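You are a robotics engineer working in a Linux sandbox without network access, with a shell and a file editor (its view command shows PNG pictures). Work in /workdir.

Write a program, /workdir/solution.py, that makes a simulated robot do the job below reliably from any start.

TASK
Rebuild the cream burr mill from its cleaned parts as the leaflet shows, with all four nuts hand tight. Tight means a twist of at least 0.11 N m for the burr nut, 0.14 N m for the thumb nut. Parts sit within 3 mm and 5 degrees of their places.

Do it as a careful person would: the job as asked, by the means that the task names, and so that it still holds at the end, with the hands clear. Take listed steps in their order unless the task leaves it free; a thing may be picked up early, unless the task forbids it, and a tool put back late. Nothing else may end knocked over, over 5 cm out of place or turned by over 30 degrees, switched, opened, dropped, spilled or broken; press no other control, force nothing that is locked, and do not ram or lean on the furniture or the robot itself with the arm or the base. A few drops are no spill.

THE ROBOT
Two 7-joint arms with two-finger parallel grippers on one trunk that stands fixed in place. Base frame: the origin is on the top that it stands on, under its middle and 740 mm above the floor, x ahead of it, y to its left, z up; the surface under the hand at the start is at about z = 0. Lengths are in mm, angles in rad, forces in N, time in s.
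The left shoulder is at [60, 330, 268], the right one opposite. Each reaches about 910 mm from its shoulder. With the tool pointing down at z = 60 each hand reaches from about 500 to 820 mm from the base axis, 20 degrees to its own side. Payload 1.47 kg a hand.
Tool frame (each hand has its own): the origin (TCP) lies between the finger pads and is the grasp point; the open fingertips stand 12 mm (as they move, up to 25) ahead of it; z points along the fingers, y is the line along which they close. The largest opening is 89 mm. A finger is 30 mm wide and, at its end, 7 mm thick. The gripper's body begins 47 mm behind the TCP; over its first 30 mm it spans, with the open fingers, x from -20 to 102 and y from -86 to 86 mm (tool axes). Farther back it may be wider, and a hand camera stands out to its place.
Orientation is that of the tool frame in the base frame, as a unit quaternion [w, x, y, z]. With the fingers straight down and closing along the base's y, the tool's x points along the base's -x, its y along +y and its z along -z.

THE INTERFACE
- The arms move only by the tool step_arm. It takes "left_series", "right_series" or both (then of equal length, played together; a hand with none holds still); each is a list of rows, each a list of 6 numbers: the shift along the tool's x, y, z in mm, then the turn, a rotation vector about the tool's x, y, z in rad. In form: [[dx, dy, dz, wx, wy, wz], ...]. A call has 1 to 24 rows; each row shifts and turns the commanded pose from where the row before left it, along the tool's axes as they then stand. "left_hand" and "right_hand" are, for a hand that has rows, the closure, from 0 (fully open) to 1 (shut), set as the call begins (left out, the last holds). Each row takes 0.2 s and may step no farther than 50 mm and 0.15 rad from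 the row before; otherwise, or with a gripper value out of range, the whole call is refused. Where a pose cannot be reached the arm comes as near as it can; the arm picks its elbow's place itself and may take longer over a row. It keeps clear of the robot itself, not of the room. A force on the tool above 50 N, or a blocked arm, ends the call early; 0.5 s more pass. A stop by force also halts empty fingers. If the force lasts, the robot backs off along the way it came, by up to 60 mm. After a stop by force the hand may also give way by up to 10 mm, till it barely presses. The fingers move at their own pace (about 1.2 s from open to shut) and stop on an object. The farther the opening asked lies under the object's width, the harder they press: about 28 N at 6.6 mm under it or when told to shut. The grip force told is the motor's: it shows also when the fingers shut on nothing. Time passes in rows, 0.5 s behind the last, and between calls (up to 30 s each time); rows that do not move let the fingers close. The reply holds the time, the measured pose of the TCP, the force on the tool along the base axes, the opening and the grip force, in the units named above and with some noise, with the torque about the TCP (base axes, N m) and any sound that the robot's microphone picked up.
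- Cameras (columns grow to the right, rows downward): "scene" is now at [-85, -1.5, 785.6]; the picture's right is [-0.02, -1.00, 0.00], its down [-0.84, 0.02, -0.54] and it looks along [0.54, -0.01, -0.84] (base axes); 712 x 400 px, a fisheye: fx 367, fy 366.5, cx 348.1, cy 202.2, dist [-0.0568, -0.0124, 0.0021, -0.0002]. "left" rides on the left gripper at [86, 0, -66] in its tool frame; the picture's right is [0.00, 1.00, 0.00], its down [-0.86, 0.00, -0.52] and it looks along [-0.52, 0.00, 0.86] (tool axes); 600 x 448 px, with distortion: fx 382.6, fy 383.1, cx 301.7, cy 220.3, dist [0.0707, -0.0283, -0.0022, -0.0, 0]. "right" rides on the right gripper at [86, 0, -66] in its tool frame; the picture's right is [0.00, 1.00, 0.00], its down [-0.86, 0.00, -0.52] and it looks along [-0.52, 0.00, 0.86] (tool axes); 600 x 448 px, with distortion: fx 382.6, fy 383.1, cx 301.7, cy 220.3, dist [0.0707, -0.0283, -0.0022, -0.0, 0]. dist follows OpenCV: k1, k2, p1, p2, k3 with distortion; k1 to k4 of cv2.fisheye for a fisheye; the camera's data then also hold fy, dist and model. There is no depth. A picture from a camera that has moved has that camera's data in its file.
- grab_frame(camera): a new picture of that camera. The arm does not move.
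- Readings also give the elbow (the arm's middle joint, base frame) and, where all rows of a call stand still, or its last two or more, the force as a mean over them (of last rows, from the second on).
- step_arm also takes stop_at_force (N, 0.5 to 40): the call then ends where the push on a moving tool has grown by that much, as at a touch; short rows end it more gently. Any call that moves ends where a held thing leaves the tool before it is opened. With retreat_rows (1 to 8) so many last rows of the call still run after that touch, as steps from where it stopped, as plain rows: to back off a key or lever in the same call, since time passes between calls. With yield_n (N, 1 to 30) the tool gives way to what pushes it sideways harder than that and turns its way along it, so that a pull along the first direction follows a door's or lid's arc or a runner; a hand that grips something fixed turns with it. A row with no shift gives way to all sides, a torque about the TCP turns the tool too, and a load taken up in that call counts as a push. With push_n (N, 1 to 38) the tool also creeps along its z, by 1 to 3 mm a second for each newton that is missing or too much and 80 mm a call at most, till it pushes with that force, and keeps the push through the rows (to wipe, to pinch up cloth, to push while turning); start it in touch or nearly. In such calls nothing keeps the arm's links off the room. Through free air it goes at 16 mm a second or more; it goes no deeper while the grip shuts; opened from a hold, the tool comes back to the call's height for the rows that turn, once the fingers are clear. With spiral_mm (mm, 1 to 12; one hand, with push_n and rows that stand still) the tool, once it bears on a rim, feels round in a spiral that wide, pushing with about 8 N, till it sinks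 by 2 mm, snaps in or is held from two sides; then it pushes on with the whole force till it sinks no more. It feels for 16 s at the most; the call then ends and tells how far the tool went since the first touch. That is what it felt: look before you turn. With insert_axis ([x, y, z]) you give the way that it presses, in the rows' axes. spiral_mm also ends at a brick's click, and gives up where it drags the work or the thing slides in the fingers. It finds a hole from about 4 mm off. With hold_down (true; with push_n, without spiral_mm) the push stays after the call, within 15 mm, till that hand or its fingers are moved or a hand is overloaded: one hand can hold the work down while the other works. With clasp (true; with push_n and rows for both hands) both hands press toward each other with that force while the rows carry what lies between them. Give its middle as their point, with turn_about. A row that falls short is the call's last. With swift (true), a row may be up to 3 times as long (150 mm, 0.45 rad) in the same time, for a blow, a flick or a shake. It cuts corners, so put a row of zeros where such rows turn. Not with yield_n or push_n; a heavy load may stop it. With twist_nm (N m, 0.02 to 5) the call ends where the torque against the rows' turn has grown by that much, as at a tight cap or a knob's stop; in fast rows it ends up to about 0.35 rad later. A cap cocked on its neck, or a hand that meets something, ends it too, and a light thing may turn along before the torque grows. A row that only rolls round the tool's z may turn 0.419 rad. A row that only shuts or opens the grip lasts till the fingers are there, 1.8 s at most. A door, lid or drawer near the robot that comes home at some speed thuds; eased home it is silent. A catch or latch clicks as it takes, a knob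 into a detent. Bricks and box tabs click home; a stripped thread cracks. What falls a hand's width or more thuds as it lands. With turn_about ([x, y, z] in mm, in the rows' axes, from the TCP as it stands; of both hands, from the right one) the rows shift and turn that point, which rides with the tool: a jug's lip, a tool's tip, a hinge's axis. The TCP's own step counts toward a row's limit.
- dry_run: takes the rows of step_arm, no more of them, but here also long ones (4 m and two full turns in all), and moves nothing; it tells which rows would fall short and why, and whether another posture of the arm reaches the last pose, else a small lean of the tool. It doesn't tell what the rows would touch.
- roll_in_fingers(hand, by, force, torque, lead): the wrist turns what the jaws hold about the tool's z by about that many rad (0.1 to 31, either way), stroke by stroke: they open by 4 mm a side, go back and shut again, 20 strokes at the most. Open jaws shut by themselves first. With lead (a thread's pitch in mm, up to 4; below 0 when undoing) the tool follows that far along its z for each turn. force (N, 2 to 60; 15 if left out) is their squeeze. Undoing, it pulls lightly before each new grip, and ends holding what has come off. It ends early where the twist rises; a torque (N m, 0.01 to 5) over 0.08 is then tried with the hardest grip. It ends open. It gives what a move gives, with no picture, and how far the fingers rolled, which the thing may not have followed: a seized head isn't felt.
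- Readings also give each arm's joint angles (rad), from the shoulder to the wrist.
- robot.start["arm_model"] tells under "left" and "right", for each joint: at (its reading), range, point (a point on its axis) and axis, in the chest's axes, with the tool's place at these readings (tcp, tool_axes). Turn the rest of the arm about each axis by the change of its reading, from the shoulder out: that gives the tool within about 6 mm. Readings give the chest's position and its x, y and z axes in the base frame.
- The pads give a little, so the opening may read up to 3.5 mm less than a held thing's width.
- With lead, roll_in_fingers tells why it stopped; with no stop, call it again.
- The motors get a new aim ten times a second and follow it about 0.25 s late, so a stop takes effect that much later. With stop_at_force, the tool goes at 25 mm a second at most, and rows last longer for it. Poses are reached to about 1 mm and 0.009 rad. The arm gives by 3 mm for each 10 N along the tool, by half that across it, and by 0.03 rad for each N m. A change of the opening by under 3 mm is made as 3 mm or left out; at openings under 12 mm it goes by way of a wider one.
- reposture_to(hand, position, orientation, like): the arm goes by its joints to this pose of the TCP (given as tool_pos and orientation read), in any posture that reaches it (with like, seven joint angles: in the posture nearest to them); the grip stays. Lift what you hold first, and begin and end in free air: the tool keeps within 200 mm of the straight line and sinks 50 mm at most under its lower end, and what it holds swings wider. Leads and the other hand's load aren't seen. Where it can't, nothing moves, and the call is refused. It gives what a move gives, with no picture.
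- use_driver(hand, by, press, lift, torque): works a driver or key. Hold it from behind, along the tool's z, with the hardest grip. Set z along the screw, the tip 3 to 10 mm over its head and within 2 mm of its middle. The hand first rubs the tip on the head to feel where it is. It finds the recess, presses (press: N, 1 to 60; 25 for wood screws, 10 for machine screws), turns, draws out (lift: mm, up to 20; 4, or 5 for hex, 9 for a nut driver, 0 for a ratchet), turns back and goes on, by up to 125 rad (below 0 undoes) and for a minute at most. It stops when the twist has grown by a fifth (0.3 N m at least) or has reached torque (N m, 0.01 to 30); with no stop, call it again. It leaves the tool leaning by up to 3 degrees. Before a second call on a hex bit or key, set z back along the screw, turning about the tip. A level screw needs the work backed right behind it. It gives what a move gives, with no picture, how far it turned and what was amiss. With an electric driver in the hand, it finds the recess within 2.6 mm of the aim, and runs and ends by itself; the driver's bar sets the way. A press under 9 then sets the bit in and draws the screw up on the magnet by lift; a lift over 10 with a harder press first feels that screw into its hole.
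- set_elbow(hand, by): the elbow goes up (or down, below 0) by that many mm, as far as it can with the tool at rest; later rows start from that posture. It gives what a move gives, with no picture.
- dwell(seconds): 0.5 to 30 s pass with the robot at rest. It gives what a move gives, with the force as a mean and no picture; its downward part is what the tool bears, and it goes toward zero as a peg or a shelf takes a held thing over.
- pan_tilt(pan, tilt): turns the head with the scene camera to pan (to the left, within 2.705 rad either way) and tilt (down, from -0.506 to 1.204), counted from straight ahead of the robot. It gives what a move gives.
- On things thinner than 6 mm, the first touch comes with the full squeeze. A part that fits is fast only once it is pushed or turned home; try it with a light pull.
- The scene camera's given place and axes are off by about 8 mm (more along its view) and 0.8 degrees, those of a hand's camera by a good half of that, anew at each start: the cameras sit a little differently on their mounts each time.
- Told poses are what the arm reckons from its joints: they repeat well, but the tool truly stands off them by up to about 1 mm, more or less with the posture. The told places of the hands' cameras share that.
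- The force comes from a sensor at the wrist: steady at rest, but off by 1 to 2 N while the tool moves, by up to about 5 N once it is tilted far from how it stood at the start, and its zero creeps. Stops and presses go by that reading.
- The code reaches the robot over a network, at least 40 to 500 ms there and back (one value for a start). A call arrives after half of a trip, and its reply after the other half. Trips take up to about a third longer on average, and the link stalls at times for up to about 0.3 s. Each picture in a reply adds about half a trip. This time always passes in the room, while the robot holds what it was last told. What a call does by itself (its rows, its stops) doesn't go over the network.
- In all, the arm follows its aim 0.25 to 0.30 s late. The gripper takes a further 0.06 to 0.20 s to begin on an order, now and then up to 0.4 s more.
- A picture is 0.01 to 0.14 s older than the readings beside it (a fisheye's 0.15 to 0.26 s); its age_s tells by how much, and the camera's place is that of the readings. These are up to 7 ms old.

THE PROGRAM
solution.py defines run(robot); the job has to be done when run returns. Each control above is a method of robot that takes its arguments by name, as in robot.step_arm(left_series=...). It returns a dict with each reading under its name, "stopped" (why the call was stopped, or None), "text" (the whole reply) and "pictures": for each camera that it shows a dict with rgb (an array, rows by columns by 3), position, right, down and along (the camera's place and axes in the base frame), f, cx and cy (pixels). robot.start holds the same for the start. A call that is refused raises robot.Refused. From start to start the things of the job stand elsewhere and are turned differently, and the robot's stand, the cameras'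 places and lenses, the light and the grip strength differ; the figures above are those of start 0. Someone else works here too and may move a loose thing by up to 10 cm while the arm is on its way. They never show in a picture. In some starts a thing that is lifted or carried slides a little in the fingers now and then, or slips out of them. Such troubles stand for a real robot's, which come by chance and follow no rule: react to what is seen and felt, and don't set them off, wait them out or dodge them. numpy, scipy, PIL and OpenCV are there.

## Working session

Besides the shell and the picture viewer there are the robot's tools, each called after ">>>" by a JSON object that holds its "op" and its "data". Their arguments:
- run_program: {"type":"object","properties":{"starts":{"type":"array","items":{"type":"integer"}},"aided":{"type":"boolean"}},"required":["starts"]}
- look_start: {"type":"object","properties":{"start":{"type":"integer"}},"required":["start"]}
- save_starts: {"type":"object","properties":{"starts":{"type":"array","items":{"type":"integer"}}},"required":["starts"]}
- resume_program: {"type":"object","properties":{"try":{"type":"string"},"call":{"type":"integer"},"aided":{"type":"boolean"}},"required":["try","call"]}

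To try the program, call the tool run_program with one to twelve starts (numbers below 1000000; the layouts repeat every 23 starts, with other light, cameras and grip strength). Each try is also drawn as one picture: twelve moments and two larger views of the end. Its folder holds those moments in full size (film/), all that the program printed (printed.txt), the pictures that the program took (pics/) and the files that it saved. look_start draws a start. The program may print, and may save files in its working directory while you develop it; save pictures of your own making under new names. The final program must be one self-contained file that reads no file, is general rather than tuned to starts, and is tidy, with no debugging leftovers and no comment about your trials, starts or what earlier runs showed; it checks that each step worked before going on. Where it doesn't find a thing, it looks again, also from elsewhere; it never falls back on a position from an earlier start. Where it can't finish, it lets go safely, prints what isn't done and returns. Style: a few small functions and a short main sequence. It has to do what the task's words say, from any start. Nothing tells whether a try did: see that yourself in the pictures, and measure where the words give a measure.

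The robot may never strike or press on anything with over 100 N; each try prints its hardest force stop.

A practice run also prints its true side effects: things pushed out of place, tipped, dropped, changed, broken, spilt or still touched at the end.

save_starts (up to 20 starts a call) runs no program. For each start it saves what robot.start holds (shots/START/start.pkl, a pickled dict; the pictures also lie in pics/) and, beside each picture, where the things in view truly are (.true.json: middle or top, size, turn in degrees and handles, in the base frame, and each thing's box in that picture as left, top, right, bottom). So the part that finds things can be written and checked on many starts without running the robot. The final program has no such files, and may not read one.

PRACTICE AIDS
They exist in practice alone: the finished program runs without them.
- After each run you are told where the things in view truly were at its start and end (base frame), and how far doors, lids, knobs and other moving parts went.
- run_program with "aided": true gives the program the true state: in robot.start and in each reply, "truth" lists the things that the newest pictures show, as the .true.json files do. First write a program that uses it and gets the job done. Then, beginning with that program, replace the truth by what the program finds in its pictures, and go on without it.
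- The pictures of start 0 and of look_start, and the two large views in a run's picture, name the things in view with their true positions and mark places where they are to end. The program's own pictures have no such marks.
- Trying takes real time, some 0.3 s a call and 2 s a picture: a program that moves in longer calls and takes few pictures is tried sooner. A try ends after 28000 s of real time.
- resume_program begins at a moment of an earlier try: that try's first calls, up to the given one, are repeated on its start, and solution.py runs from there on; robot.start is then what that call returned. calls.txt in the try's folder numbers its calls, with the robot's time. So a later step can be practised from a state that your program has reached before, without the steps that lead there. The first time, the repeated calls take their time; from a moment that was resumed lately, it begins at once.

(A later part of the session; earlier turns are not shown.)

```bash
cd /workdir; cat src/g_match.py src/h_survey.py src/i_find.py src/j_plan.py
```

```text
# ---------------------------------------------------------------- matching shapes to pictures

ON_TABLE = np.array([20.0, 20.0, 0.0, 0.0, 0.0, 0.3])  # how far a pose may be off, along and about its axes
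MOUNT_PLAY = np.array([3.0, 3.0, 4.5, 0.005, 0.005, 0.005])
FINGER_OUTLINE = np.array([  # straight pieces of an open finger's outline as its camera sees it, in the tool frame
    [(14.3, 52.15, 0), (14.3, 52.15, 8)], [(14.3, 47.7, 10.5), (14.3, 50.3, 10.5)],
    [(-9.7, 44.4, 10.16), (8.3, 44.4, 10.16)], [(-14.7, 44.4, -5), (-14.7, 44.4, 7)]])


def fingers(position, axes, gap):
    """A hand's fingers as a thing, to tell what they hide."""
    tip, inner = fingertip(gap), gap / 2
    parts = [(15, 0, 8, tip - 70, tip - 1), (11, 0, 14.5, tip - 70, tip - 12), (15, 0, 30, tip - 75, tip - 50)]
    prisms = [slab(x, *sorted([side * (inner + a), side * (inner + b)]), low, high)
              for side in (-1, 1) for x, a, b, low, high in parts]
    return Thing(Kind("fingers", 60, 70, prisms), position, axes)


class HandPicture(Picture):
    """A picture by a hand's camera; it is blind where the fingers or the robot's other parts (as balls) show."""

    def __init__(self, data, mount, hand, fingers, robot):
        super().__init__(data, mount)
        self.hand, self.told_place, self.fingers, self.robot = hand, fingers.at(EYE), fingers, robot

    @cached_property
    def blind(self):
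        return self.covered([self.fingers], 5) | self.behind(self.robot)


def mount_from_fingers(pictures):
    """How a hand's camera sits on its mount, from the dark outline that its open fingers leave in all its pictures."""
    light = np.percentile([p.soft.mean(-1) for p in pictures], 75, 0)
    dark = light < np.percentile(light[-120:], [8, 55]) @ (0.6, 0.4)
    outside = cv2.GaussianBlur(np.where(dark, 0.5 - distance_to(~dark), distance_to(dark) - 0.5).astype(float), (0, 0), 1)
    points = np.linspace(FINGER_OUTLINE[:, 0], FINGER_OUTLINE[:, 1], 8).reshape(-1, 3)
    points = pictures[-1].fingers.at(np.vstack([points, points * (1, -1, 1)]))

    def misses(x):
        return np.r_[map_coordinates(outside, pictures[-1].project(points, x * MOUNT_PLAY).T[::-1], order=1, mode="nearest"), x]

    fit = least_squares(misses, np.zeros(6), loss="soft_l1")
    if np.percentile(np.abs(fit.fun[:-6]), 85) > 1.2:
        raise Trouble("the fingers do not show clearly")
    return fit.x * MOUNT_PLAY


def drawn(picture, thing):
    """The thing's edge points that should show: in its own frame, in the picture, and their normals there."""
    eye = picture.camera()[0]
    points, along = thing.edges(eye)
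    for screen in picture.screens:
        shown = ~screen.hides(thing.at(points), eye)
        points, along = (points[shown], along[shown]) if shown.sum() > 10 else (points, along)
    uv = picture.project(thing.at(points))
    normal = unit(picture.project(thing.at(points + 0.2 * along)) - uv)[:, ::-1] * (1, -1)
    return points, uv, normal


def doubled(normal):
    return np.stack([normal[..., 0] ** 2 - normal[..., 1] ** 2, 2 * normal[..., 0] * normal[..., 1]], -1)


def support(picture, thing):
    """How well the picture bears out the thing's edges (0 to 1), and the share of them that is in view."""
    _, uv, normal = drawn(picture, thing)
    shown = picture.shows(uv)
    ridges = (picture.sample(uv[None], picture.ridges)[0] * doubled(normal)).sum(1)
    return ridges[shown].sum() / max(shown.sum(), 1), shown.mean()


def nearest_edges(picture, thing, reach):
    """For the thing's edge points: the picture's edge across each, within reach pixels, and how clear it is."""
    points, uv, normal = drawn(picture, thing)
    steps = np.arange(-reach - 1, reach + 1.1, 0.5)
    across = uv[:, None] + steps[:, None] * normal[:, None]
    slopes = picture.sample(across, picture.slopes)
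    height = np.sqrt(np.maximum(slopes[..., 0] + (slopes[..., 1:] * doubled(normal)[:, None]).sum(-1), 0) / 2)
    before, at, after = height[:, :-2], height[:, 1:-1], height[:, 2:]
    clear = (at > before) * (at >= after) * at ** 2 / (slopes[:, 1:-1, 0] + picture.sample(uv[:, None], picture.faint))
    best = np.arange(len(uv)), (clear * np.sqrt(at) / (1 + (steps[1:-1] / reach) ** 2)).argmax(1)
    shift = steps[1:-1][best[1]] + 0.25 * ((before - after) / np.minimum(before - 2 * at + after, -1e-6))[best]
    good = picture.shows(across).all(1) & (clear[best] > 0.3)
    return points[good], (uv + shift[:, None] * normal)[good], normal[good], clear[best][good]


def fitted(thing, pictures, play, reaches=(4, 2.5, 1.5)):
    """The thing, moved till its edges lie on the pictures'."""
    scale = np.r_[play[:5], play[5] * (thing.kind.alike < 24)]
    free, x = np.diag(scale)[scale > 0], np.zeros((scale > 0).sum())

    def misses(x, found):
        moved = thing.moved(x @ free)
        return np.concatenate([((p.project(moved.at(points)) - uv) * normal).sum(1)
                               for p, (points, uv, normal, _) in zip(pictures, found)])

    for reach in reaches:
        found = [nearest_edges(p, thing.moved(x @ free), reach) for p in pictures]
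        miss, clear = misses(x, found), np.concatenate([f[3] for f in found])
        slope = np.stack([misses(x + 0.01 * step, found) - miss for step in np.eye(len(x))], 1) / 0.01
        step = np.zeros(len(x))
        for _ in range(6):
            weighted = slope.T * clear / (1 + ((miss + slope @ step) / (0.4 * reach)) ** 2) * 0.3
            step = -np.linalg.solve(weighted @ slope + np.eye(len(x)), weighted @ miss + x)
        x += step
    return thing.moved(x @ free)


def best_shift(picture, thing, centres):
    """Tries the thing with its middle at each of these pixels: the best one's support, and the thing moved there."""
    _, uv, normal = drawn(picture, thing)
    thin = slice(None, None, len(uv) // 100 + 1)
    tried = centres[:, None].astype(np.float32) + (uv - picture.project(thing.middle))[thin].astype(np.float32)
    shown = picture.shows(tried)
    scores = np.einsum("ijk,jk,ij->i", picture.sample(tried, picture.ridges), doubled(normal[thin]), shown)
    scores /= np.maximum(shown.sum(1), 0.7 * shown.shape[1])
    middle = picture.onto_level(centres[scores.argmax()], thing.middle[2])
    return scores.max(), replace(thing, place=thing.place + middle - thing.middle)


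def around(uv, reach, step=1.0):
    return level_grid(uv, reach, step).reshape(-1, 3)[:, :2]


# ---------------------------------------------------------------- looking over the table

def look_round(bot):
    pictures = []
    for pan in (-2.4, -1.2, 0.0, 1.2, 2.4):
        bot.call("pan_tilt", pan=pan, tilt=0.98)
        bot.call("dwell", seconds=0.5)
        pictures.append(bot.look("scene"))
    return pictures


def views_from_above(bot, cells, height, hands):
    """Few hand-camera postures, looking straight down, that together show these points of the table."""
    options = []
    for hand in hands:
        eyes = level_grid(SHOULDER[hand] + bot.rng.uniform(-40, 40, 3), 700, 80, height).reshape(-1, 3)
        eyes = eyes[bot.room.inside_edge(eyes) > 40]
        yaw = np.arctan2(*(eyes - SHOULDER[hand]).T[1::-1]) + PI
        axes = downward(yaw, -EYE_TILT)
        q = postures(hand, eyes - apply(axes, EYE), axes)[:, ::len(SWINGS)]
        q = q[np.arange(len(q)), np.nan_to_num(np.abs(q[..., [2, 4]]).sum(-1), nan=9).argmin(1)]
        good = np.nonzero(ordinary(q) & (np.abs(q[:, 0]) < 2.1))[0]
        for k in good[bot.space(hand, parked=True).clearance(q[good]) > 35]:
            x, y, _ = ((cells - eyes[k]) @ turn(2, yaw[k])).T / height
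            shown = (np.abs(y) < 0.66) & (x < 0.48) & (x > -0.28)
            for thing in filter(None, (bot.leaflet, bot.mill)):
                shown[shown] = ~thing.hides(cells[shown], eyes[k])
            options.append((hand, q[k], shown))
    views, unseen = [], np.ones(len(cells), bool)
    while options:
        hand, q, shown = max(options, key=lambda o: (o[2] & unseen).sum())
        if (shown & unseen).sum() < 1 + 0.004 * len(cells):
            break
        views.append((hand, q))
        unseen &= ~shown
    return sorted(views, key=lambda v: (v[0], v[1][0]))


def photograph(bot, cells, height=430.0, hands=HANDS):
    """Pictures from above that together show these points; a view that the arm does not get to is left out."""
    pictures = []
    for hand, q in views_from_above(bot, cells, height, [hand for hand in hands if not bot.grips[hand]]):
        with suppress(Trouble):
            bot.park(other_hand(hand))
            bot.grip(hand, 89)
            bot.travel(hand, q)
            pictures.append(bot.look(hand))
    return pictures


def table_cells(room, step=30):
    """Points of the table within the arms' reach."""
    cells = level_grid(room.middle, 800, step).reshape(-1, 3)
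    near = np.min([np.linalg.norm((cells - s)[:, :2], axis=1) for s in SHOULDER.values()], 0)
    return cells[(room.inside_edge(cells) > 10) & (near < 760) & (near > 60) & (cells[:, 0] > -220)]


# ---------------------------------------------------------------- finding things

def bareness(pictures, grid, room):
    """For grid points: 1 where the table shows, down to -1 where it never does, 0 where nothing is known."""
    seen, bare = np.zeros((2, *grid.shape[:2]))
    for picture in pictures:
        uv = picture.project(grid)
        shown = picture.shows(uv) & (room.inside_edge(grid) > 10)
        if shown.sum() > 500:
            tints = picture.sample(uv, tint(picture.soft))
            seen += shown
            bare += shown * (tints[..., 0] > table_tint(tints[shown])[0] - 0.13)
    return np.minimum(4 * bare / np.maximum(seen, 1) - 1, 1) * (seen > 0)


def find_large(kind, pictures, room, step=5.0):
    """Finds the mill or the leaflet by the patch of table that it covers, then by its edges."""
    grid = level_grid(room.middle, 800, step)
    bare, foot = bareness(pictures, grid, room), kind.prisms[0].corners
    middle, half = (foot.max(0) + foot.min(0)) / 2 * (1, 1, 0), np.ptp(foot, axis=0)[:2] / 2
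    guesses = []
    for yaw in np.arange(60) * PI / 60:
        outside = (np.abs(level_grid((0, 0), step * int(kind.radius / step + 20), step) @ turn(2, yaw))[..., :2] - half).max(-1)
        fit = cv2.filter2D(bare, -1, np.clip(outside / 5, -1, 1) * (outside < 20), borderType=cv2.BORDER_CONSTANT)
        guesses.append((fit.max(), yaw, grid[np.unravel_index(fit.argmax(), fit.shape)]))
    _, yaw, place = max(guesses, key=lambda guess: guess[0])
    ways = [Thing(kind, place - turn(2, a) @ (middle + (x * half[0], 0, 0)), turn(2, a))
            for a in (yaw, yaw + PI) for x in (0, -0.15, 0.15)]
    if kind is LEAFLET:  # its stand is alike from both sides, but its print faces the work
        ways = [way for way in ways if (room.middle - way.place) @ way.axes[:, 1] < 60]
    pictures = sorted(pictures, key=lambda p: -support(p, ways[0])[1])[:4]
    ways = [fitted(way, pictures, ON_TABLE, reaches=(12, 8, 6, 4, 2.5)) for way in ways]
    return max(ways, key=lambda way: sum(np.prod(support(p, fitted(way, [p], ON_TABLE, reaches=(6, 3)))) for p in pictures))


def hide(pictures, thing):
    for picture in pictures:
        picture.blind |= picture.covered([thing], 8)


def blobs(picture, room):
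    """A mask for each patch of sharp edges on the table, with its gaps filled."""
    blind = picture.blind | picture.mapped(lambda uv: room.inside_edge(picture.onto_level(uv, 0.0)) < 20)
    sharp, clear = picture.sharp() & ~blind, ~grown(blind, 6)
    outlines = cv2.findContours(grown(sharp, 3).astype(np.uint8), cv2.RETR_EXTERNAL, cv2.CHAIN_APPROX_SIMPLE)[0]
    masks = (cv2.fillConvexPoly(np.zeros(sharp.shape, np.uint8), cv2.convexHull(o), 1) > 0 for o in outlines if len(o) > 10)
    return [mask for mask in masks if (mask & sharp & clear).sum() > 30]


def explained(picture, thing, region):
    """The share of the sharp edges in a region that are the thing's own."""
    own = np.zeros(region.shape, bool)
    uv = picture.project(thing.at(thing.edges(picture.camera()[0], 0.4)[0]))
    x, y = np.round(uv[picture.shows(uv)]).astype(int).T
    own[y, x] = True
    region = region & ~picture.blind
    edges = np.linalg.norm(picture.ridges[region], axis=-1) ** 3
    return edges[grown(own, 2)[region]].sum() / (edges.sum() + 5)


def colour_match(picture, thing):
    """How well (0 to 1) the colour where the thing shows is that of its kind."""
    away = np.where(picture.blind, np.inf, distance_to(picture.covered([thing])))
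    own, round_it = picture.soft[away == 0], picture.soft[(away > 8) & (away < 20)]
    if min(len(own), len(round_it)) < 10:
        return 0.0
    own, round_it, usual = own.mean(0), np.median(round_it, 0), np.array(thing.kind.colour)
    colour = np.r_[tint(own) - tint(round_it), np.log((own.mean() + 8) / (round_it.mean() + 8))]
    return np.exp(-0.5 * (((colour - usual) / ((0.08, 0.05, 0.45) + np.abs(usual) * (0.35, 0.25, 0))) ** 2).sum())


def best_stance(picture, thing, centres):
    """The thing standing, in any turn, at that one of these pixels where the picture bears it out best."""
    tries = [best_shift(picture, thing.turned(yaw), centres) for yaw in np.arange(24 // thing.kind.alike) * PI / 12]
    tries = [t for _, t in sorted(tries, key=lambda t: -t[0])[:3]]
    if len(tries) > 1 and np.linalg.norm(thing.place - picture.camera()[0]) < 250:
        tries = [max((best_shift(picture, t.turned(yaw), around(picture.project(t.middle), 4))
                      for yaw in np.linspace(-0.18, 0.18, 13)), key=lambda t: t[0])[1] for t in tries]
    return max((fitted(t, [picture], ON_TABLE, reaches=(2.5, 1.5)) for t in tries), key=lambda t: support(picture, t)[0])


def matched(picture, kind, blob):
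    """The kind standing where it best fits a blob, and how well (0 to 1) it does."""
    pixels = np.argwhere(blob)[:, ::-1]
    thing = Thing(kind, picture.onto_level(pixels.mean(0), kind.height / 2) * (1, 1, 0))
    size = picture.covered([thing]).sum() / len(pixels)
    if not 0.04 < size < 2.5 or size > 0.4 and colour_match(picture, thing) < 0.002:
        return 0.0, thing
    centres = pixels[(pixels.sum(1) % 2 == 0) & (distance_to(~blob)[blob] > min(0.3 * np.sqrt(size * len(pixels)), 12) - 3)]
    thing = best_stance(picture, thing, np.vstack([centres[::len(centres) // 2000 + 1], pixels.mean(0)]))
    edges, shown = support(picture, thing)
    return edges * min(shown / 0.8, 1) * explained(picture, thing, blob) * colour_match(picture, thing), thing


def in_view(picture, thing):
    return picture.shows(picture.project(thing.at(np.vstack([p.corners for p in thing.kind.prisms])))).mean()


def overlap(a, b):
    return apart(a, b) < 0.6 * (a.kind.radius + b.kind.radius)


def find_parts(pictures, room, wanted, known):
    """The best matches for the wanted kinds (a Counter) that do not stand where a known thing does."""
    sightings = [(*matched(p, kind, blob), p) for p in pictures for blob in blobs(p, room) for kind in wanted]
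    sightings, rated = [s for s in sightings if s[0] > 0.06], []
    for _, thing, _ in sightings:
        same = [(score, t) for score, t, _ in sightings if t.kind is thing.kind and apart(t, thing) < 10]
        chances = max(len(same), sum(in_view(p, thing) > 0.8 for p in pictures))
        scores, things = zip(*same)
        place = np.average([t.place for t in things], 0, np.square(scores))
        rated.append((sum(scores) / (chances + 0.3), replace(things[np.argmax(scores)], place=place)))
    sites = []
    for score, thing in sorted(rated, key=lambda r: -r[0]):
        if not any(overlap(thing, t) for t in known):
            site = next((site for site in sites if overlap(thing, site["first"])), None)
            if site is None:
                sites.append(site := {"first": thing})
            site.setdefault(thing.kind, (score, thing))
    slots = list(wanted.elements())
    scores = np.array([[site.get(kind, (0,))[0] for kind in slots] for site in sites]).reshape(-1, len(slots))
    return [sites[i][slots[j]][1] for i, j in zip(*linear_sum_assignment(-scores)) if scores[i, j] > 0.11]


# ---------------------------------------------------------------- choosing hand, hold and way

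MARGINS = (6.0, 0.0, -6.0, -12.0)  # of room round the arm: the wider ones are tried first
BACK_OFF = 70.0  # how far from a part on the table the hand begins its straight approach


@dataclass
class Reach:
    """A way to get a hand over a thing: its cost, the thing turned as it suits, and the posture to come by."""
    cost: float
    hand: str = None
    hold: Hold = None
    thing: Thing = None
    posture: np.ndarray = None


def opening(kind):
    return min(kind.width + 18, 89)


def best_reach(bot, hand, hold, things, rise, space, margin, extra=0.0):
    grip = hold.grip(things[0].kind) if hold else bot.grips[hand]
    positions, axes = (np.array(x) for x in zip(*(tool_for(thing, grip) for thing in things)))
    back = -BACK_OFF * axes[:, :, 2] if rise is None else rise * UP
    line = np.stack([positions + share * back for share in (1.0, 0.5, 0.0)], 1)
    failed = [q for q in bot.shunned[hand] if np.linalg.norm((tool_pose(hand, q)[0] - things[0].place)[:2]) < 100]
    cost, k, posture = best_posture(space, line, axes[:, None], bot.joints(hand), failed, margin + 7 * len(failed), extra)
    return Reach(cost) if k is None else Reach(cost, hand, hold, things[k], posture)


def reach_table(bot, hand, hold, part, margin, turns=None):
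    """For taking a part from the table, or setting it down there."""
    turns = np.arange(part.kind.alike) * 2 * PI / part.kind.alike if turns is None else turns
    space = bot.space(hand, opening(part.kind), touching=[part], parked=True)
    return best_reach(bot, hand, hold, [part.turned(a) for a in turns], None, space, margin)


def safe_height(bot):
    """A height at which a part's foot passes over the mill and all that is on it."""
    return 20 + max(thing.place[2] + thing.kind.height for thing in [bot.mill] + bot.mounted)


def reach_seat(bot, hand, hold, step, margin):
    space = bot.space(hand, step.kind.width + 8, touching=[bot.mill] + bot.mounted, parked=True)
    seats = [step.seated(bot.mill).turned(a) for a in hold.turns]
    askew = 2 * np.abs(hold.turns) * (np.ptp(hold.turns) < 1)
    rise = max(safe_height(bot) - step.seat[2], step.kind.height - step.kind.tips + 25)
    return best_reach(bot, hand, hold, seats, rise, space, margin, askew)


def leaning_holds(kind):
    yaws = (0.0,) if kind.alike == 24 else (PI / 2, -PI / 2)
    return [Hold(yaw, 8 * np.sign(pitch) * (kind is not CHUTE), pitch)
            for pitch in (0.0, -0.3, 0.3, -0.55, 0.55, -0.8) for yaw in yaws]


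def free_spots(bot, part):
    """Places on the table with room for the part, those on its way to the mill first."""
    spots = level_grid(bot.room.middle, 800, 40).reshape(-1, 3)
    feet = [(0, 0), *(shoulder[:2] for shoulder in SHOULDER.values())]
    room = np.min([block_distance(spots, blocks_of(bot.things)), cdist(spots[:, :2], feet).min(1) - 170,
                   bot.room.inside_edge(spots) - 40], 0) - part.kind.radius
    way = np.linalg.norm(spots - part.place, axis=1) + 0.3 * np.linalg.norm(spots - bot.mill.place, axis=1)
    return spots[room > 25][np.argsort((way - 3 * np.minimum(room, 70))[room > 25])]


def relay_spot(bot, take, then):
    """Where the part that take picks up can be set down so that then's hand gets it with then's hold."""
    kind = take.thing.kind
    spots = [spot for spot in free_spots(bot, take.thing)
             if all(230 < np.linalg.norm((spot - SHOULDER[r.hand])[:2]) < 700 for r in (take, then))]
    for spot in spots[:30]:
        for yaw in bot.rng.permutation(np.arange(max(8 // kind.alike, 1)) * PI / 4):
            there = Thing(kind, spot, turn(2, yaw))
            leave = reach_table(bot, take.hand, take.hold, there, 14.0)
            if leave.cost < 2.5 and reach_table(bot, then.hand, then.hold, there, 14.0).cost < 2.5:
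                return leave
    return None


def plan(bot, part, step):
    """How to take the part, and where to: its seat, or a spot on the table if no hand can take it straight there."""
    ways = ([reach_seat(bot, hand, hold, step, margin) for hand in HANDS for hold in step.holds] for margin in MARGINS)
    seats = next(filter(None, ([seat for seat in way if seat.hand] for way in ways)), [])
    for margin in MARGINS if seats else ():
        direct = [(reach_table(bot, seat.hand, seat.hold, part, margin), seat) for seat in seats]
        if any(take.hand for take, _ in direct):
            return min(direct, key=lambda pair: pair[0].cost + pair[1].cost)
        takes = [reach_table(bot, hand, hold, part, margin) for hand in HANDS for hold in leaning_holds(part.kind)]
        for take in sorted((t for t in takes if t.hand), key=lambda t: t.cost + 1.5 * abs(t.hold.pitch))[:4]:
            leave = relay_spot(bot, take, min(seats, key=lambda seat: seat.cost))
            if leave:
                return take, leave
    bot.shunned = {hand: [] for hand in HANDS}
    raise Trouble("no hand gets at it")
```

```bash
cd /workdir; cat src/k_hand.py src/l_main.py
```

```text
# ---------------------------------------------------------------- taking parts and setting them down

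IN_FINGERS = np.array([0.6, 0.6, 1.5, 0.0, 0.0, 0.02])


def close_look(bot, hand, part):
    """A picture of a part at the fingers, with what may stand before it."""
    picture = bot.look(hand)
    picture.blind = picture.covered([picture.fingers], 5)
    picture.screens = [thing for thing in [bot.mill] + bot.mounted + bot.loose if apart(thing, part) < thing.kind.radius + 90
                       and thing.place[2] + thing.kind.height > part.place[2] and (thing.kind, apart(thing, part) < 9) != (part.kind, True)]
    return picture


@contextmanager
def working(bot, reach, away=None):
    """Takes the hand to where its work begins; whatever happens then, it ends by drawing straight back as far."""
    hand, (start, axes) = reach.hand, tool_pose(reach.hand, reach.posture)
    away, there = -axes[:, 2] if away is None else away, False
    try:
        bot.park(other_hand(hand))
        bot.travel(hand, reach.posture)
        there = True
        yield
    except Blocked:
        bot.shunned[hand].append(reach.posture)
        raise
    finally:
        for _ in range(3 * there):
            here = bot.pose(hand)[0]
            if (start - here) @ away < 3 or not bot.slide(hand, here + (start - here) @ away * away, stop_at_force=10):
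                break
            let_go(bot, hand)


def let_go(bot, hand):
    bot.grip(hand, min(bot.gap(hand) + 8, 89))
    bot.grips[hand] = None


def squeeze(bot, hand, kind):
    bot.grip(hand, kind.width - 9)
    check_gap(bot, hand, kind)


def check_gap(bot, hand, kind):
    if abs(bot.gap(hand) - kind.width) > 2.5:
        bot.grips[hand] = None
        raise Trouble("it is not in the fingers")


def spotted(bot, hand, part, reach):
    """The part where the hand's camera shows it, within reach pixels of where it was thought to stand."""
    picture = close_look(bot, hand, part)
    if support(picture, part)[1] < 0.3:
        return part
    seen = best_stance(picture, part, around(picture.project(part.middle), reach))
    if support(picture, seen)[0] < 0.12 or colour_match(picture, seen) < 0.002:
        raise Trouble("it is not where it was")
    period = 2 * PI / part.kind.alike
    return seen.turned(np.round(wrap(part.yaw - seen.yaw) / period) * period)


def take(bot, part, reach):
    """Picks a part up from the table."""
    hand, seen, grip = reach.hand, reach.thing, reach.hold.grip(part.kind)
    bot.grip(hand, opening(part.kind))
    with working(bot, reach):
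        bot.loose.remove(part)
        for back in (max(part.kind.height - part.kind.tips, 10) + 8, 0.0):
            seen = spotted(bot, hand, seen, 25)
            if apart(seen, part) > 12 or abs(wrap(seen.yaw - reach.thing.yaw)) > 0.3:
                bot.loose.append(seen)
                raise Trouble("it stands otherwise than it seemed")
            position, axes = tool_for(seen, grip)
            bot.settle(hand, position - (back + 3) * axes[:, 2], axes)
        bot.slide(hand, position, axes, step=1.5, stop_at_force=4)
        seen = spotted(bot, hand, seen, 6)
        squeeze(bot, hand, part.kind)
        position, axes = bot.pose(hand)
        centred = replace(seen, place=seen.place + (position - seen.place) @ axes[:, 1] * axes[:, 1])
        bot.holds(hand, fitted(centred, [close_look(bot, hand, centred)], np.array([0.5, 0.5, 0, 0, 0, 0.03])))


def as_shown(picture, part):
    """The held part, moved where the picture clearly shows it so: slid in the fingers, or tipped between them."""
    pin, pads = picture.fingers.axes[:, 1] @ part.axes, UP * (part.kind.tips + part.kind.height) / 2
    play = IN_FINGERS + 0.03 * np.r_[0, 0, 0, np.abs(pin)]
    slid = [fitted(part.moved((0, 0, -drop, 0, 0, 0)), [picture], IN_FINGERS, (2.5, 1.5)) for drop in np.arange(-4.5, 10, 1.5)]
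    tipped = [fitted(part.moved(np.r_[np.cross(pads, pin), pin] * angle), [picture], play, (2.5, 1.5, 1.5))
              for angle in np.r_[-6:0, 1:7] * 0.05]
    best = max(slid + tipped, key=lambda t: support(picture, t)[0] - 0.04 * (t in tipped))
    unmoved = support(picture, fitted(part, [picture], 0.2 * IN_FINGERS, (1.5, 1.5)))[0]
    return best if support(picture, best)[0] > max(0.22, 1.35 * unmoved + 0.03) else part


def check_grip(bot, hand):
    """Makes sure that the part is still in the fingers and measures how it sits there; gives the picture."""
    check_gap(bot, hand, bot.grips[hand].kind)
    picture = close_look(bot, hand, bot.held(hand))
    bot.holds(hand, as_shown(picture, bot.held(hand)))
    return picture


def lower(bot, hand, height, force=4):
    """Lowers the held part gently till it bears on something or its foot is at this height; gives its foot's height."""
    bot.slide(hand, bot.pose(hand)[0] + (height - bot.held(hand).place[2]) * UP, step=1.5, stop_at_force=force)
    return bot.held(hand).place[2]


def bring(bot, hand, thing):
    """Moves the held part through free air till it stands as this thing does."""
    bot.settle(hand, *tool_for(thing, bot.grips[hand]))


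def raised(thing, height):
    return replace(thing, place=np.r_[thing.place[:2], height])


def set_down(bot, reach):
    hand = reach.hand
    with working(bot, reach):
        check_grip(bot, hand)
        bring(bot, hand, raised(reach.thing, 10.0))
        if lower(bot, hand, -7.0) > 6:
            raise Blocked("the spot on the table is not free")
        bot.loose.append(raised(reach.thing, 0.0))
        let_go(bot, hand)


# ---------------------------------------------------------------- putting parts on the mill

NEAR_SEAT = np.array([3.0, 3.0, 0.7, 0.0, 0.0, 0.03])
DIP_IN = np.array([  # a wide part's way into a close fit: shifts along and across its lean, height over the rim, lean
    (-2, 0, 5, 1), (-2, 0, 3, 1), (-2, 0, 1.5, 1), (-2, 0, 0.5, 1), (-2, 0, -0.3, 1),  # its low edge dips in
    (-1, 0, -0.3, 1), (0, 0.7, -0.3, 1), (0.8, -0.7, -0.3, 1), (1.3, 0, -0.3, 1), (1.3, 0, -0.5, 1),  # and meets the wall
    (1.3, 1, -1, 1), (1.3, 1, -1.3, 1), (1.3, -1, -1.7, 1), (1.3, -1, -2.1, 1), (1.3, 0.9, -2.5, 1), (1.2, 0.9, -3, 1),
    (1, -0.7, -3.5, 0.85), (0.6, 0, -4, 0.7), (0.2, 0, -4.5, 0.4), (0, 0, -5, 0.15), (0, 0, -5, 0)]) * (1, 1, 1, 0.07)


def screened(pictures, things):
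    """Copies of the pictures that are blind where these things show."""
    copies = [copy(picture) for picture in pictures]
    for picture in copies:
        picture.blind = picture.blind | picture.covered(things, 8)
    return copies


def locate(bot, step, pictures):
    """Measures where the mill stands, and gives the step's seat as the pictures show it."""
    bare = screened(pictures, bot.mounted)
    mill = fitted(bot.mill, bare, NEAR_SEAT, (12, 8, 5, 3, 2, 1.5) if len(pictures) == 1 else (4, 2.5, 1.5))
    if support(bare[-1], mill)[0] < 0.1:
        raise Trouble("the mill is not where it was")
    bot.mill, seat = raised(mill, 0.0), step.seated(mill)
    if step.guide:
        guide = next(done.seated(mill) for done in bot.done if done.kind is step.guide)
        clear = screened(pictures, [thing for thing in bot.mounted if thing.kind in (BURR_NUT, THUMB_NUT)])
        seen = best_shift(clear[0], guide, around(clear[0].project(guide.middle), 6))[1]
        seen = fitted(seen, clear, np.array([2, 2, 0.7, *[0.02 * (step.guide is TUBE)] * 2, 0.02]))
        seat.place += seen.at(step.guide.height * UP) - guide.at(step.guide.height * UP)
    return seat


def aim(bot, hand, step, twist):
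    """Brings the held part close over its seat, looking twice on the way; gives the seat."""
    pictures = []
    for above in (14.0, 4.0):
        pictures += screened([check_grip(bot, hand)], [bot.held(hand)])
        seat = locate(bot, step, pictures).moved((0, -3.0 * (step.kind is CHUTE), 0, 0, 0, twist))
        if bot.held(hand).place[2] > step.entry + 30:
            bring(bot, hand, raised(seat, bot.held(hand).place[2]))
        bring(bot, hand, raised(seat, step.entry + above))
    return seat


def lay_against_face(bot, hand):
    """Brings the held part's back to just off the mill's front."""
    inward = bot.mill.axes[:, 1]
    if not bot.slide(hand, bot.pose(hand)[0] + 7 * inward, step=0.5, stop_at_force=3):
        raise Trouble("the mill's front was not felt")
    bot.slide(hand, bot.pose(hand)[0] - 0.7 * inward)


def dip_in(bot, hand, step, seat):
    """Starts a wide part in its close fit leaning, low edge first: set down flat it would catch on the rim and tip."""
    guide = next(done for done in bot.done if done.kind is step.guide)
    rim = seat.place + (guide.seat[2] + guide.kind.height - step.seat[2]) * UP
    low = unit(bot.pose(hand)[1][:, 0] * (1, 1, 0)) * (1 if bot.grips[hand].axes[0, 2] < 0 else -1)
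    across, toward_wall = np.cross(UP, low), -low if step.kind.radius > guide.kind.radius else low
    poses = [tool_for(Thing(step.kind, rim + x * toward_wall + y * across + z * UP,
                            Rotation.from_rotvec(lean * across).as_matrix() @ seat.axes), bot.grips[hand])
             for x, y, z, lean in DIP_IN]
    bot.settle(hand, *poses[0])
    bot.follow(hand, poses[1:], stop_at_force=14)
    check_grip(bot, hand)
    part = bot.held(hand)
    if part.place[2] + 25 * np.sin(part.tilt) > rim[2] - 1.2:
        raise Trouble("it has caught on the rim")


def sink(bot, hand, step):
    """Lowers the part till it rests; where it bears on a rim, the hand feels round for the way in."""
    for spiral in (3, 5, None):
        foot = lower(bot, hand, step.rest - 5)
        if foot < step.rest + 2 or step.guide or not spiral:
            break
        bot.call("step_arm", **{f"{hand}_series": [[0.0] * 6] * 6}, push_n=8, spiral_mm=spiral,
                 insert_axis=(-UP @ bot.pose(hand)[1]).tolist())
    check_grip(bot, hand)
    part = bot.held(hand)
    if not -4 < part.place[2] - step.rest < 2.5 or part.tilt > 0.08:
        raise Trouble("it does not go in")


def insert(bot, hand, step, twist):
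    """Lowers the held part into its seat, and gives that; if it does not go in, lifts it and aims anew."""
    for tries_left in (2, 1, 0):
        seat = aim(bot, hand, step, twist)
        try:
            if step.kind is CHUTE:
                lay_against_face(bot, hand)
            if step.guide:
                dip_in(bot, hand, step, seat)
            if step.press:
                lower(bot, hand, step.rest - 5, 8)
            else:
                sink(bot, hand, step)
            return seat
        except Trouble:
            if not tries_left or not bot.grips[hand] or bot.slide(
                    hand, bot.pose(hand)[0] + (step.entry + 20 - bot.held(hand).place[2]) * UP, step=5, stop_at_force=12):
                raise


def as_seated(picture, part):
    """The part where the picture shows it on the mill: it may sit high, or lean."""
    tries = [fitted(part.moved((0, 0, rise, *lean, 0)), [picture], np.array([1, 1, 2, 0.04, 0.04, 0.03]))
             for rise in (0, 3, 6, 9) for lean in np.r_[[(0, 0)], 0.05 * CIRCLE[::6, :2]]]
    return max(tries, key=lambda t: support(picture, t)[0])


def press_home(bot, hand, step, seat):
    """Presses a push fit with the fingertips, harder each time, till the camera shows it home."""
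    (gap, height), axes = step.press, bot.pose(hand)[1]
    upright, to_tool = downward(np.arctan2(-axes[0, 1], axes[1, 1])), fingertip(gap) * UP
    home = np.r_[seat.place[:2], step.seat[2] + height] + to_tool
    for tried, force in enumerate((24, 32, 38, None)):
        bot.slide(hand, np.r_[bot.pose(hand)[0][:2], home[2] + 18], upright, step=5)
        bot.grip(hand, gap)
        seen = as_seated(close_look(bot, hand, seat), seat)
        if tried and seen.place[2] < step.seat[2] + 2 and seen.tilt < 0.05:
            return
        if not force:
            raise Trouble("it does not go home")
        top = seen.at(height * UP) + to_tool
        bot.settle(hand, top + 5 * UP, upright)
        way = np.r_[np.linspace(top + 4 * UP, home - 5 * UP, 16), home - np.outer(np.arange(6, 14), UP)]
        bot.follow(hand, [(point, upright) for point in way], stop_at_force=force)
        if bot.gap(hand) > gap + 4:
            let_go(bot, hand)


def check_seat(bot, hand, part):
    return as_seated(close_look(bot, hand, part), part)


def fit(bot, reach, step):
    """Puts the held part in its seat."""
    hand = reach.hand
    with working(bot, reach, UP):
        seat = insert(bot, hand, step, reach.thing.yaw - bot.mill.yaw)
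        if step.twist:
            screw_down(bot, hand, step)
        let_go(bot, hand)
        if step.press:
            press_home(bot, hand, step, seat)
    check_seat(bot, hand, replace(step.seated(bot.mill), axes=seat.axes))
    bot.done.append(step)


# ---------------------------------------------------------------- nuts

def free_sweep(bot, hand):
    """How far the tool may roll back and on from where it stands, for strokes as long as there is room for."""
    rolls = np.arange(-24, 25) * 0.1
    q = bot.joints(hand) + np.outer(rolls * MIRROR[hand][1], np.eye(7)[6])
    space = replace(bot.space(hand, touching=[bot.mill] + bot.mounted), shape=body(bot.gap(hand) + 8))
    clear = space.clearance(q, hand_low=True)
    free = (joint_room(q) > 0.04) & (np.abs(q[:, 6]) < 2.9) & (clear > min(clear[24] - 4, 12))
    back, on = -0.1 * np.argmin(np.r_[free[23::-1], 0]), 0.1 * np.argmin(np.r_[free[25:], 0])
    return max(back, min(on - 2.4, -1.2)), min(on, max(back + 2.4, 1.2))


def roll(bot, hand, angle, pace=0.4, first=(), **options):
    """Rolls the tool about its z, clockwise from above; gives how far it went, and whether it was stopped."""
    count, before = min(int(abs(angle) / pace) + 1, 22), bot.pose(hand)[1]
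    rows = [*first] + [[0, 0, 0, 0, 0, angle / count]] * count
    stopped = bot.call("step_arm", **{f"{hand}_series": rows}, **options)["stopped"]
    return wrap(Rotation.from_matrix(before.T @ bot.pose(hand)[1]).as_rotvec()[2] - angle / 2) + angle / 2, stopped


def screw_down(bot, hand, step):
    """Turns a nut on, stroke by stroke, till two strokes in a row meet more than the twist that it needs."""
    kind, (back, on) = step.kind, free_sweep(bot, hand)
    lowest = bot.pose(hand)[0][2] - bot.held(hand).place[2] + step.seat[2]
    to_go = 2 * PI * step.thread / step.lead
    angle, firm, idle = 0.0, 0, 0.0
    while to_go > -8 * PI:
        went, snug = (0.0, True) if firm else roll(bot, hand, on - angle, twist_nm=0.12)
        if snug:
            more, tight = roll(bot, hand, np.clip(on - angle - went, 0.05, 0.8), pace=0.04, twist_nm=step.twist + 0.06)
            tight = tight or abs(bot.now[f"{hand}_ft_torque"][2] - idle) > step.twist + 0.02
            went, firm = went + more, firm + 1 if tight else 0
            if firm == 2:
                return
        to_go -= max(went, 0.5)
        down = np.clip(bot.pose(hand)[0][2] - lowest, 0, went * step.lead / (2 * PI))
        roll(bot, hand, back - angle - went, first=([0.0] * 6, [0, 0, down, 0, 0, 0]),
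             **{f"{hand}_hand": 1 - (kind.width + 8) / 89})
        angle, idle = back, bot.now[f"{hand}_ft_torque"][2]
        squeeze(bot, hand, kind)
    raise Trouble("it does not come tight")


# ---------------------------------------------------------------- the job

def calibrate(bot, hand, pictures):
    """Measures how a hand's camera sits, taking more pictures with it as long as its fingers don't show well."""
    cells = table_cells(bot.room)
    cells = cells[np.linalg.norm((cells - SHOULDER[hand])[:, :2], axis=1) < 500]
    for _ in range(4):
        own = [picture for picture in pictures if picture.hand == hand]
        if len(own) >= 4:
            with suppress(Trouble):
                bot.mount[hand][:] = mount_from_fingers(own)
                return
        pictures += photograph(bot, cells, hands=[hand])


def missing(bot):
    """The parts that are still to be put on and that are not known to be anywhere."""
    at_hand = Counter(thing.kind for thing in bot.loose + list(filter(None, bot.grips.values())))
    return Counter(step.kind for step in STEPS if step not in bot.done) - at_hand


def look_for_parts(bot, pictures):
    for thing in [bot.leaflet, bot.mill] + bot.mounted:
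        hide(pictures, thing)
    bot.loose += find_parts(pictures, bot.room, missing(bot), bot.things)


def survey(bot, pictures):
    """Finds the mill and all parts anew from these pictures, and takes more from elsewhere while any is missing."""
    bot.leaflet = bot.leaflet or find_large(LEAFLET, pictures, bot.room)
    hide(pictures, bot.leaflet)
    bot.mill = find_large(MILL, pictures, bot.room)
    bot.call("pan_tilt", pan=float(np.arctan2(bot.mill.place[1], bot.mill.place[0] + 85)), tilt=0.9)
    for height in (430.0, 360.0, None):
        bot.loose = []
        look_for_parts(bot, pictures)
        bot.room.unknown = 45.0
        if not missing(bot) or not height:
            return
        pictures += photograph(bot, table_cells(bot.room), height)


def put_aside(bot, hand):
    for spot in free_spots(bot, bot.held(hand))[:40]:
        there = Thing(bot.grips[hand].kind, spot)
        leave = reach_table(bot, hand, None, there, 14.0, turns=np.arange(12) * PI / 6)
        if leave.cost < 2.5:
            return set_down(bot, leave)
    raise Trouble("there is no free spot for it")


def recover(bot, places):
    """Empties the hands and finds what is missing: round these places first, then all over the table."""
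    for hand in HANDS:
        if bot.grips[hand]:
            put_aside(bot, hand)
    cells = table_cells(bot.room)
    if missing(bot):
        look_for_parts(bot, photograph(bot, cells[cdist(cells, places).min(1) < 130]))
    if missing(bot):
        survey(bot, photograph(bot, cells))


def carry_out(bot, step):
    """Takes a part of the step's kind to its seat, by way of a spot on the table if need be."""
    for _ in range(3):
        part = min((p for p in bot.loose if p.kind is step.kind), key=lambda p: apart(p, bot.mill), default=None)
        if not part:
            raise Trouble("it is not to be seen")
        bot.last_seen = part.place
        pick, put = plan(bot, part, step)
        take(bot, part, pick)
        if put.thing.place[2] > 0:
            return fit(bot, put, step)
        set_down(bot, put)
    raise Trouble("no hand gets it to its seat")


def assemble(bot):
    for step in STEPS[len(bot.done):]:
        bot.shunned = {hand: [] for hand in HANDS}
        for _ in range(6):
            try:
                carry_out(bot, step)
                break
            except Trouble as trouble:
                print(f"{step.kind.name}: {trouble}; trying again")
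                with suppress(Trouble):
                    recover(bot, [bot.last_seen] + [bot.pose(hand)[0] * (1, 1, 0) for hand in HANDS if bot.pose(hand)[0][2] < 500])
        else:
            return


def run(robot):
    bot = Bot(robot)
    try:
        bot.room = Room(look_round(bot))
        pictures = photograph(bot, table_cells(bot.room))
        for hand in HANDS:
            calibrate(bot, hand, pictures)
        survey(bot, pictures)
        assemble(bot)
    except Trouble as trouble:
        print(trouble)
    for hand in HANDS:
        with suppress(Trouble):
            bot.park(hand)
    left = [step.kind.name for step in STEPS if step not in bot.done]
    print("Not done: " + ", ".join(left) if left else "The mill is rebuilt.")
```

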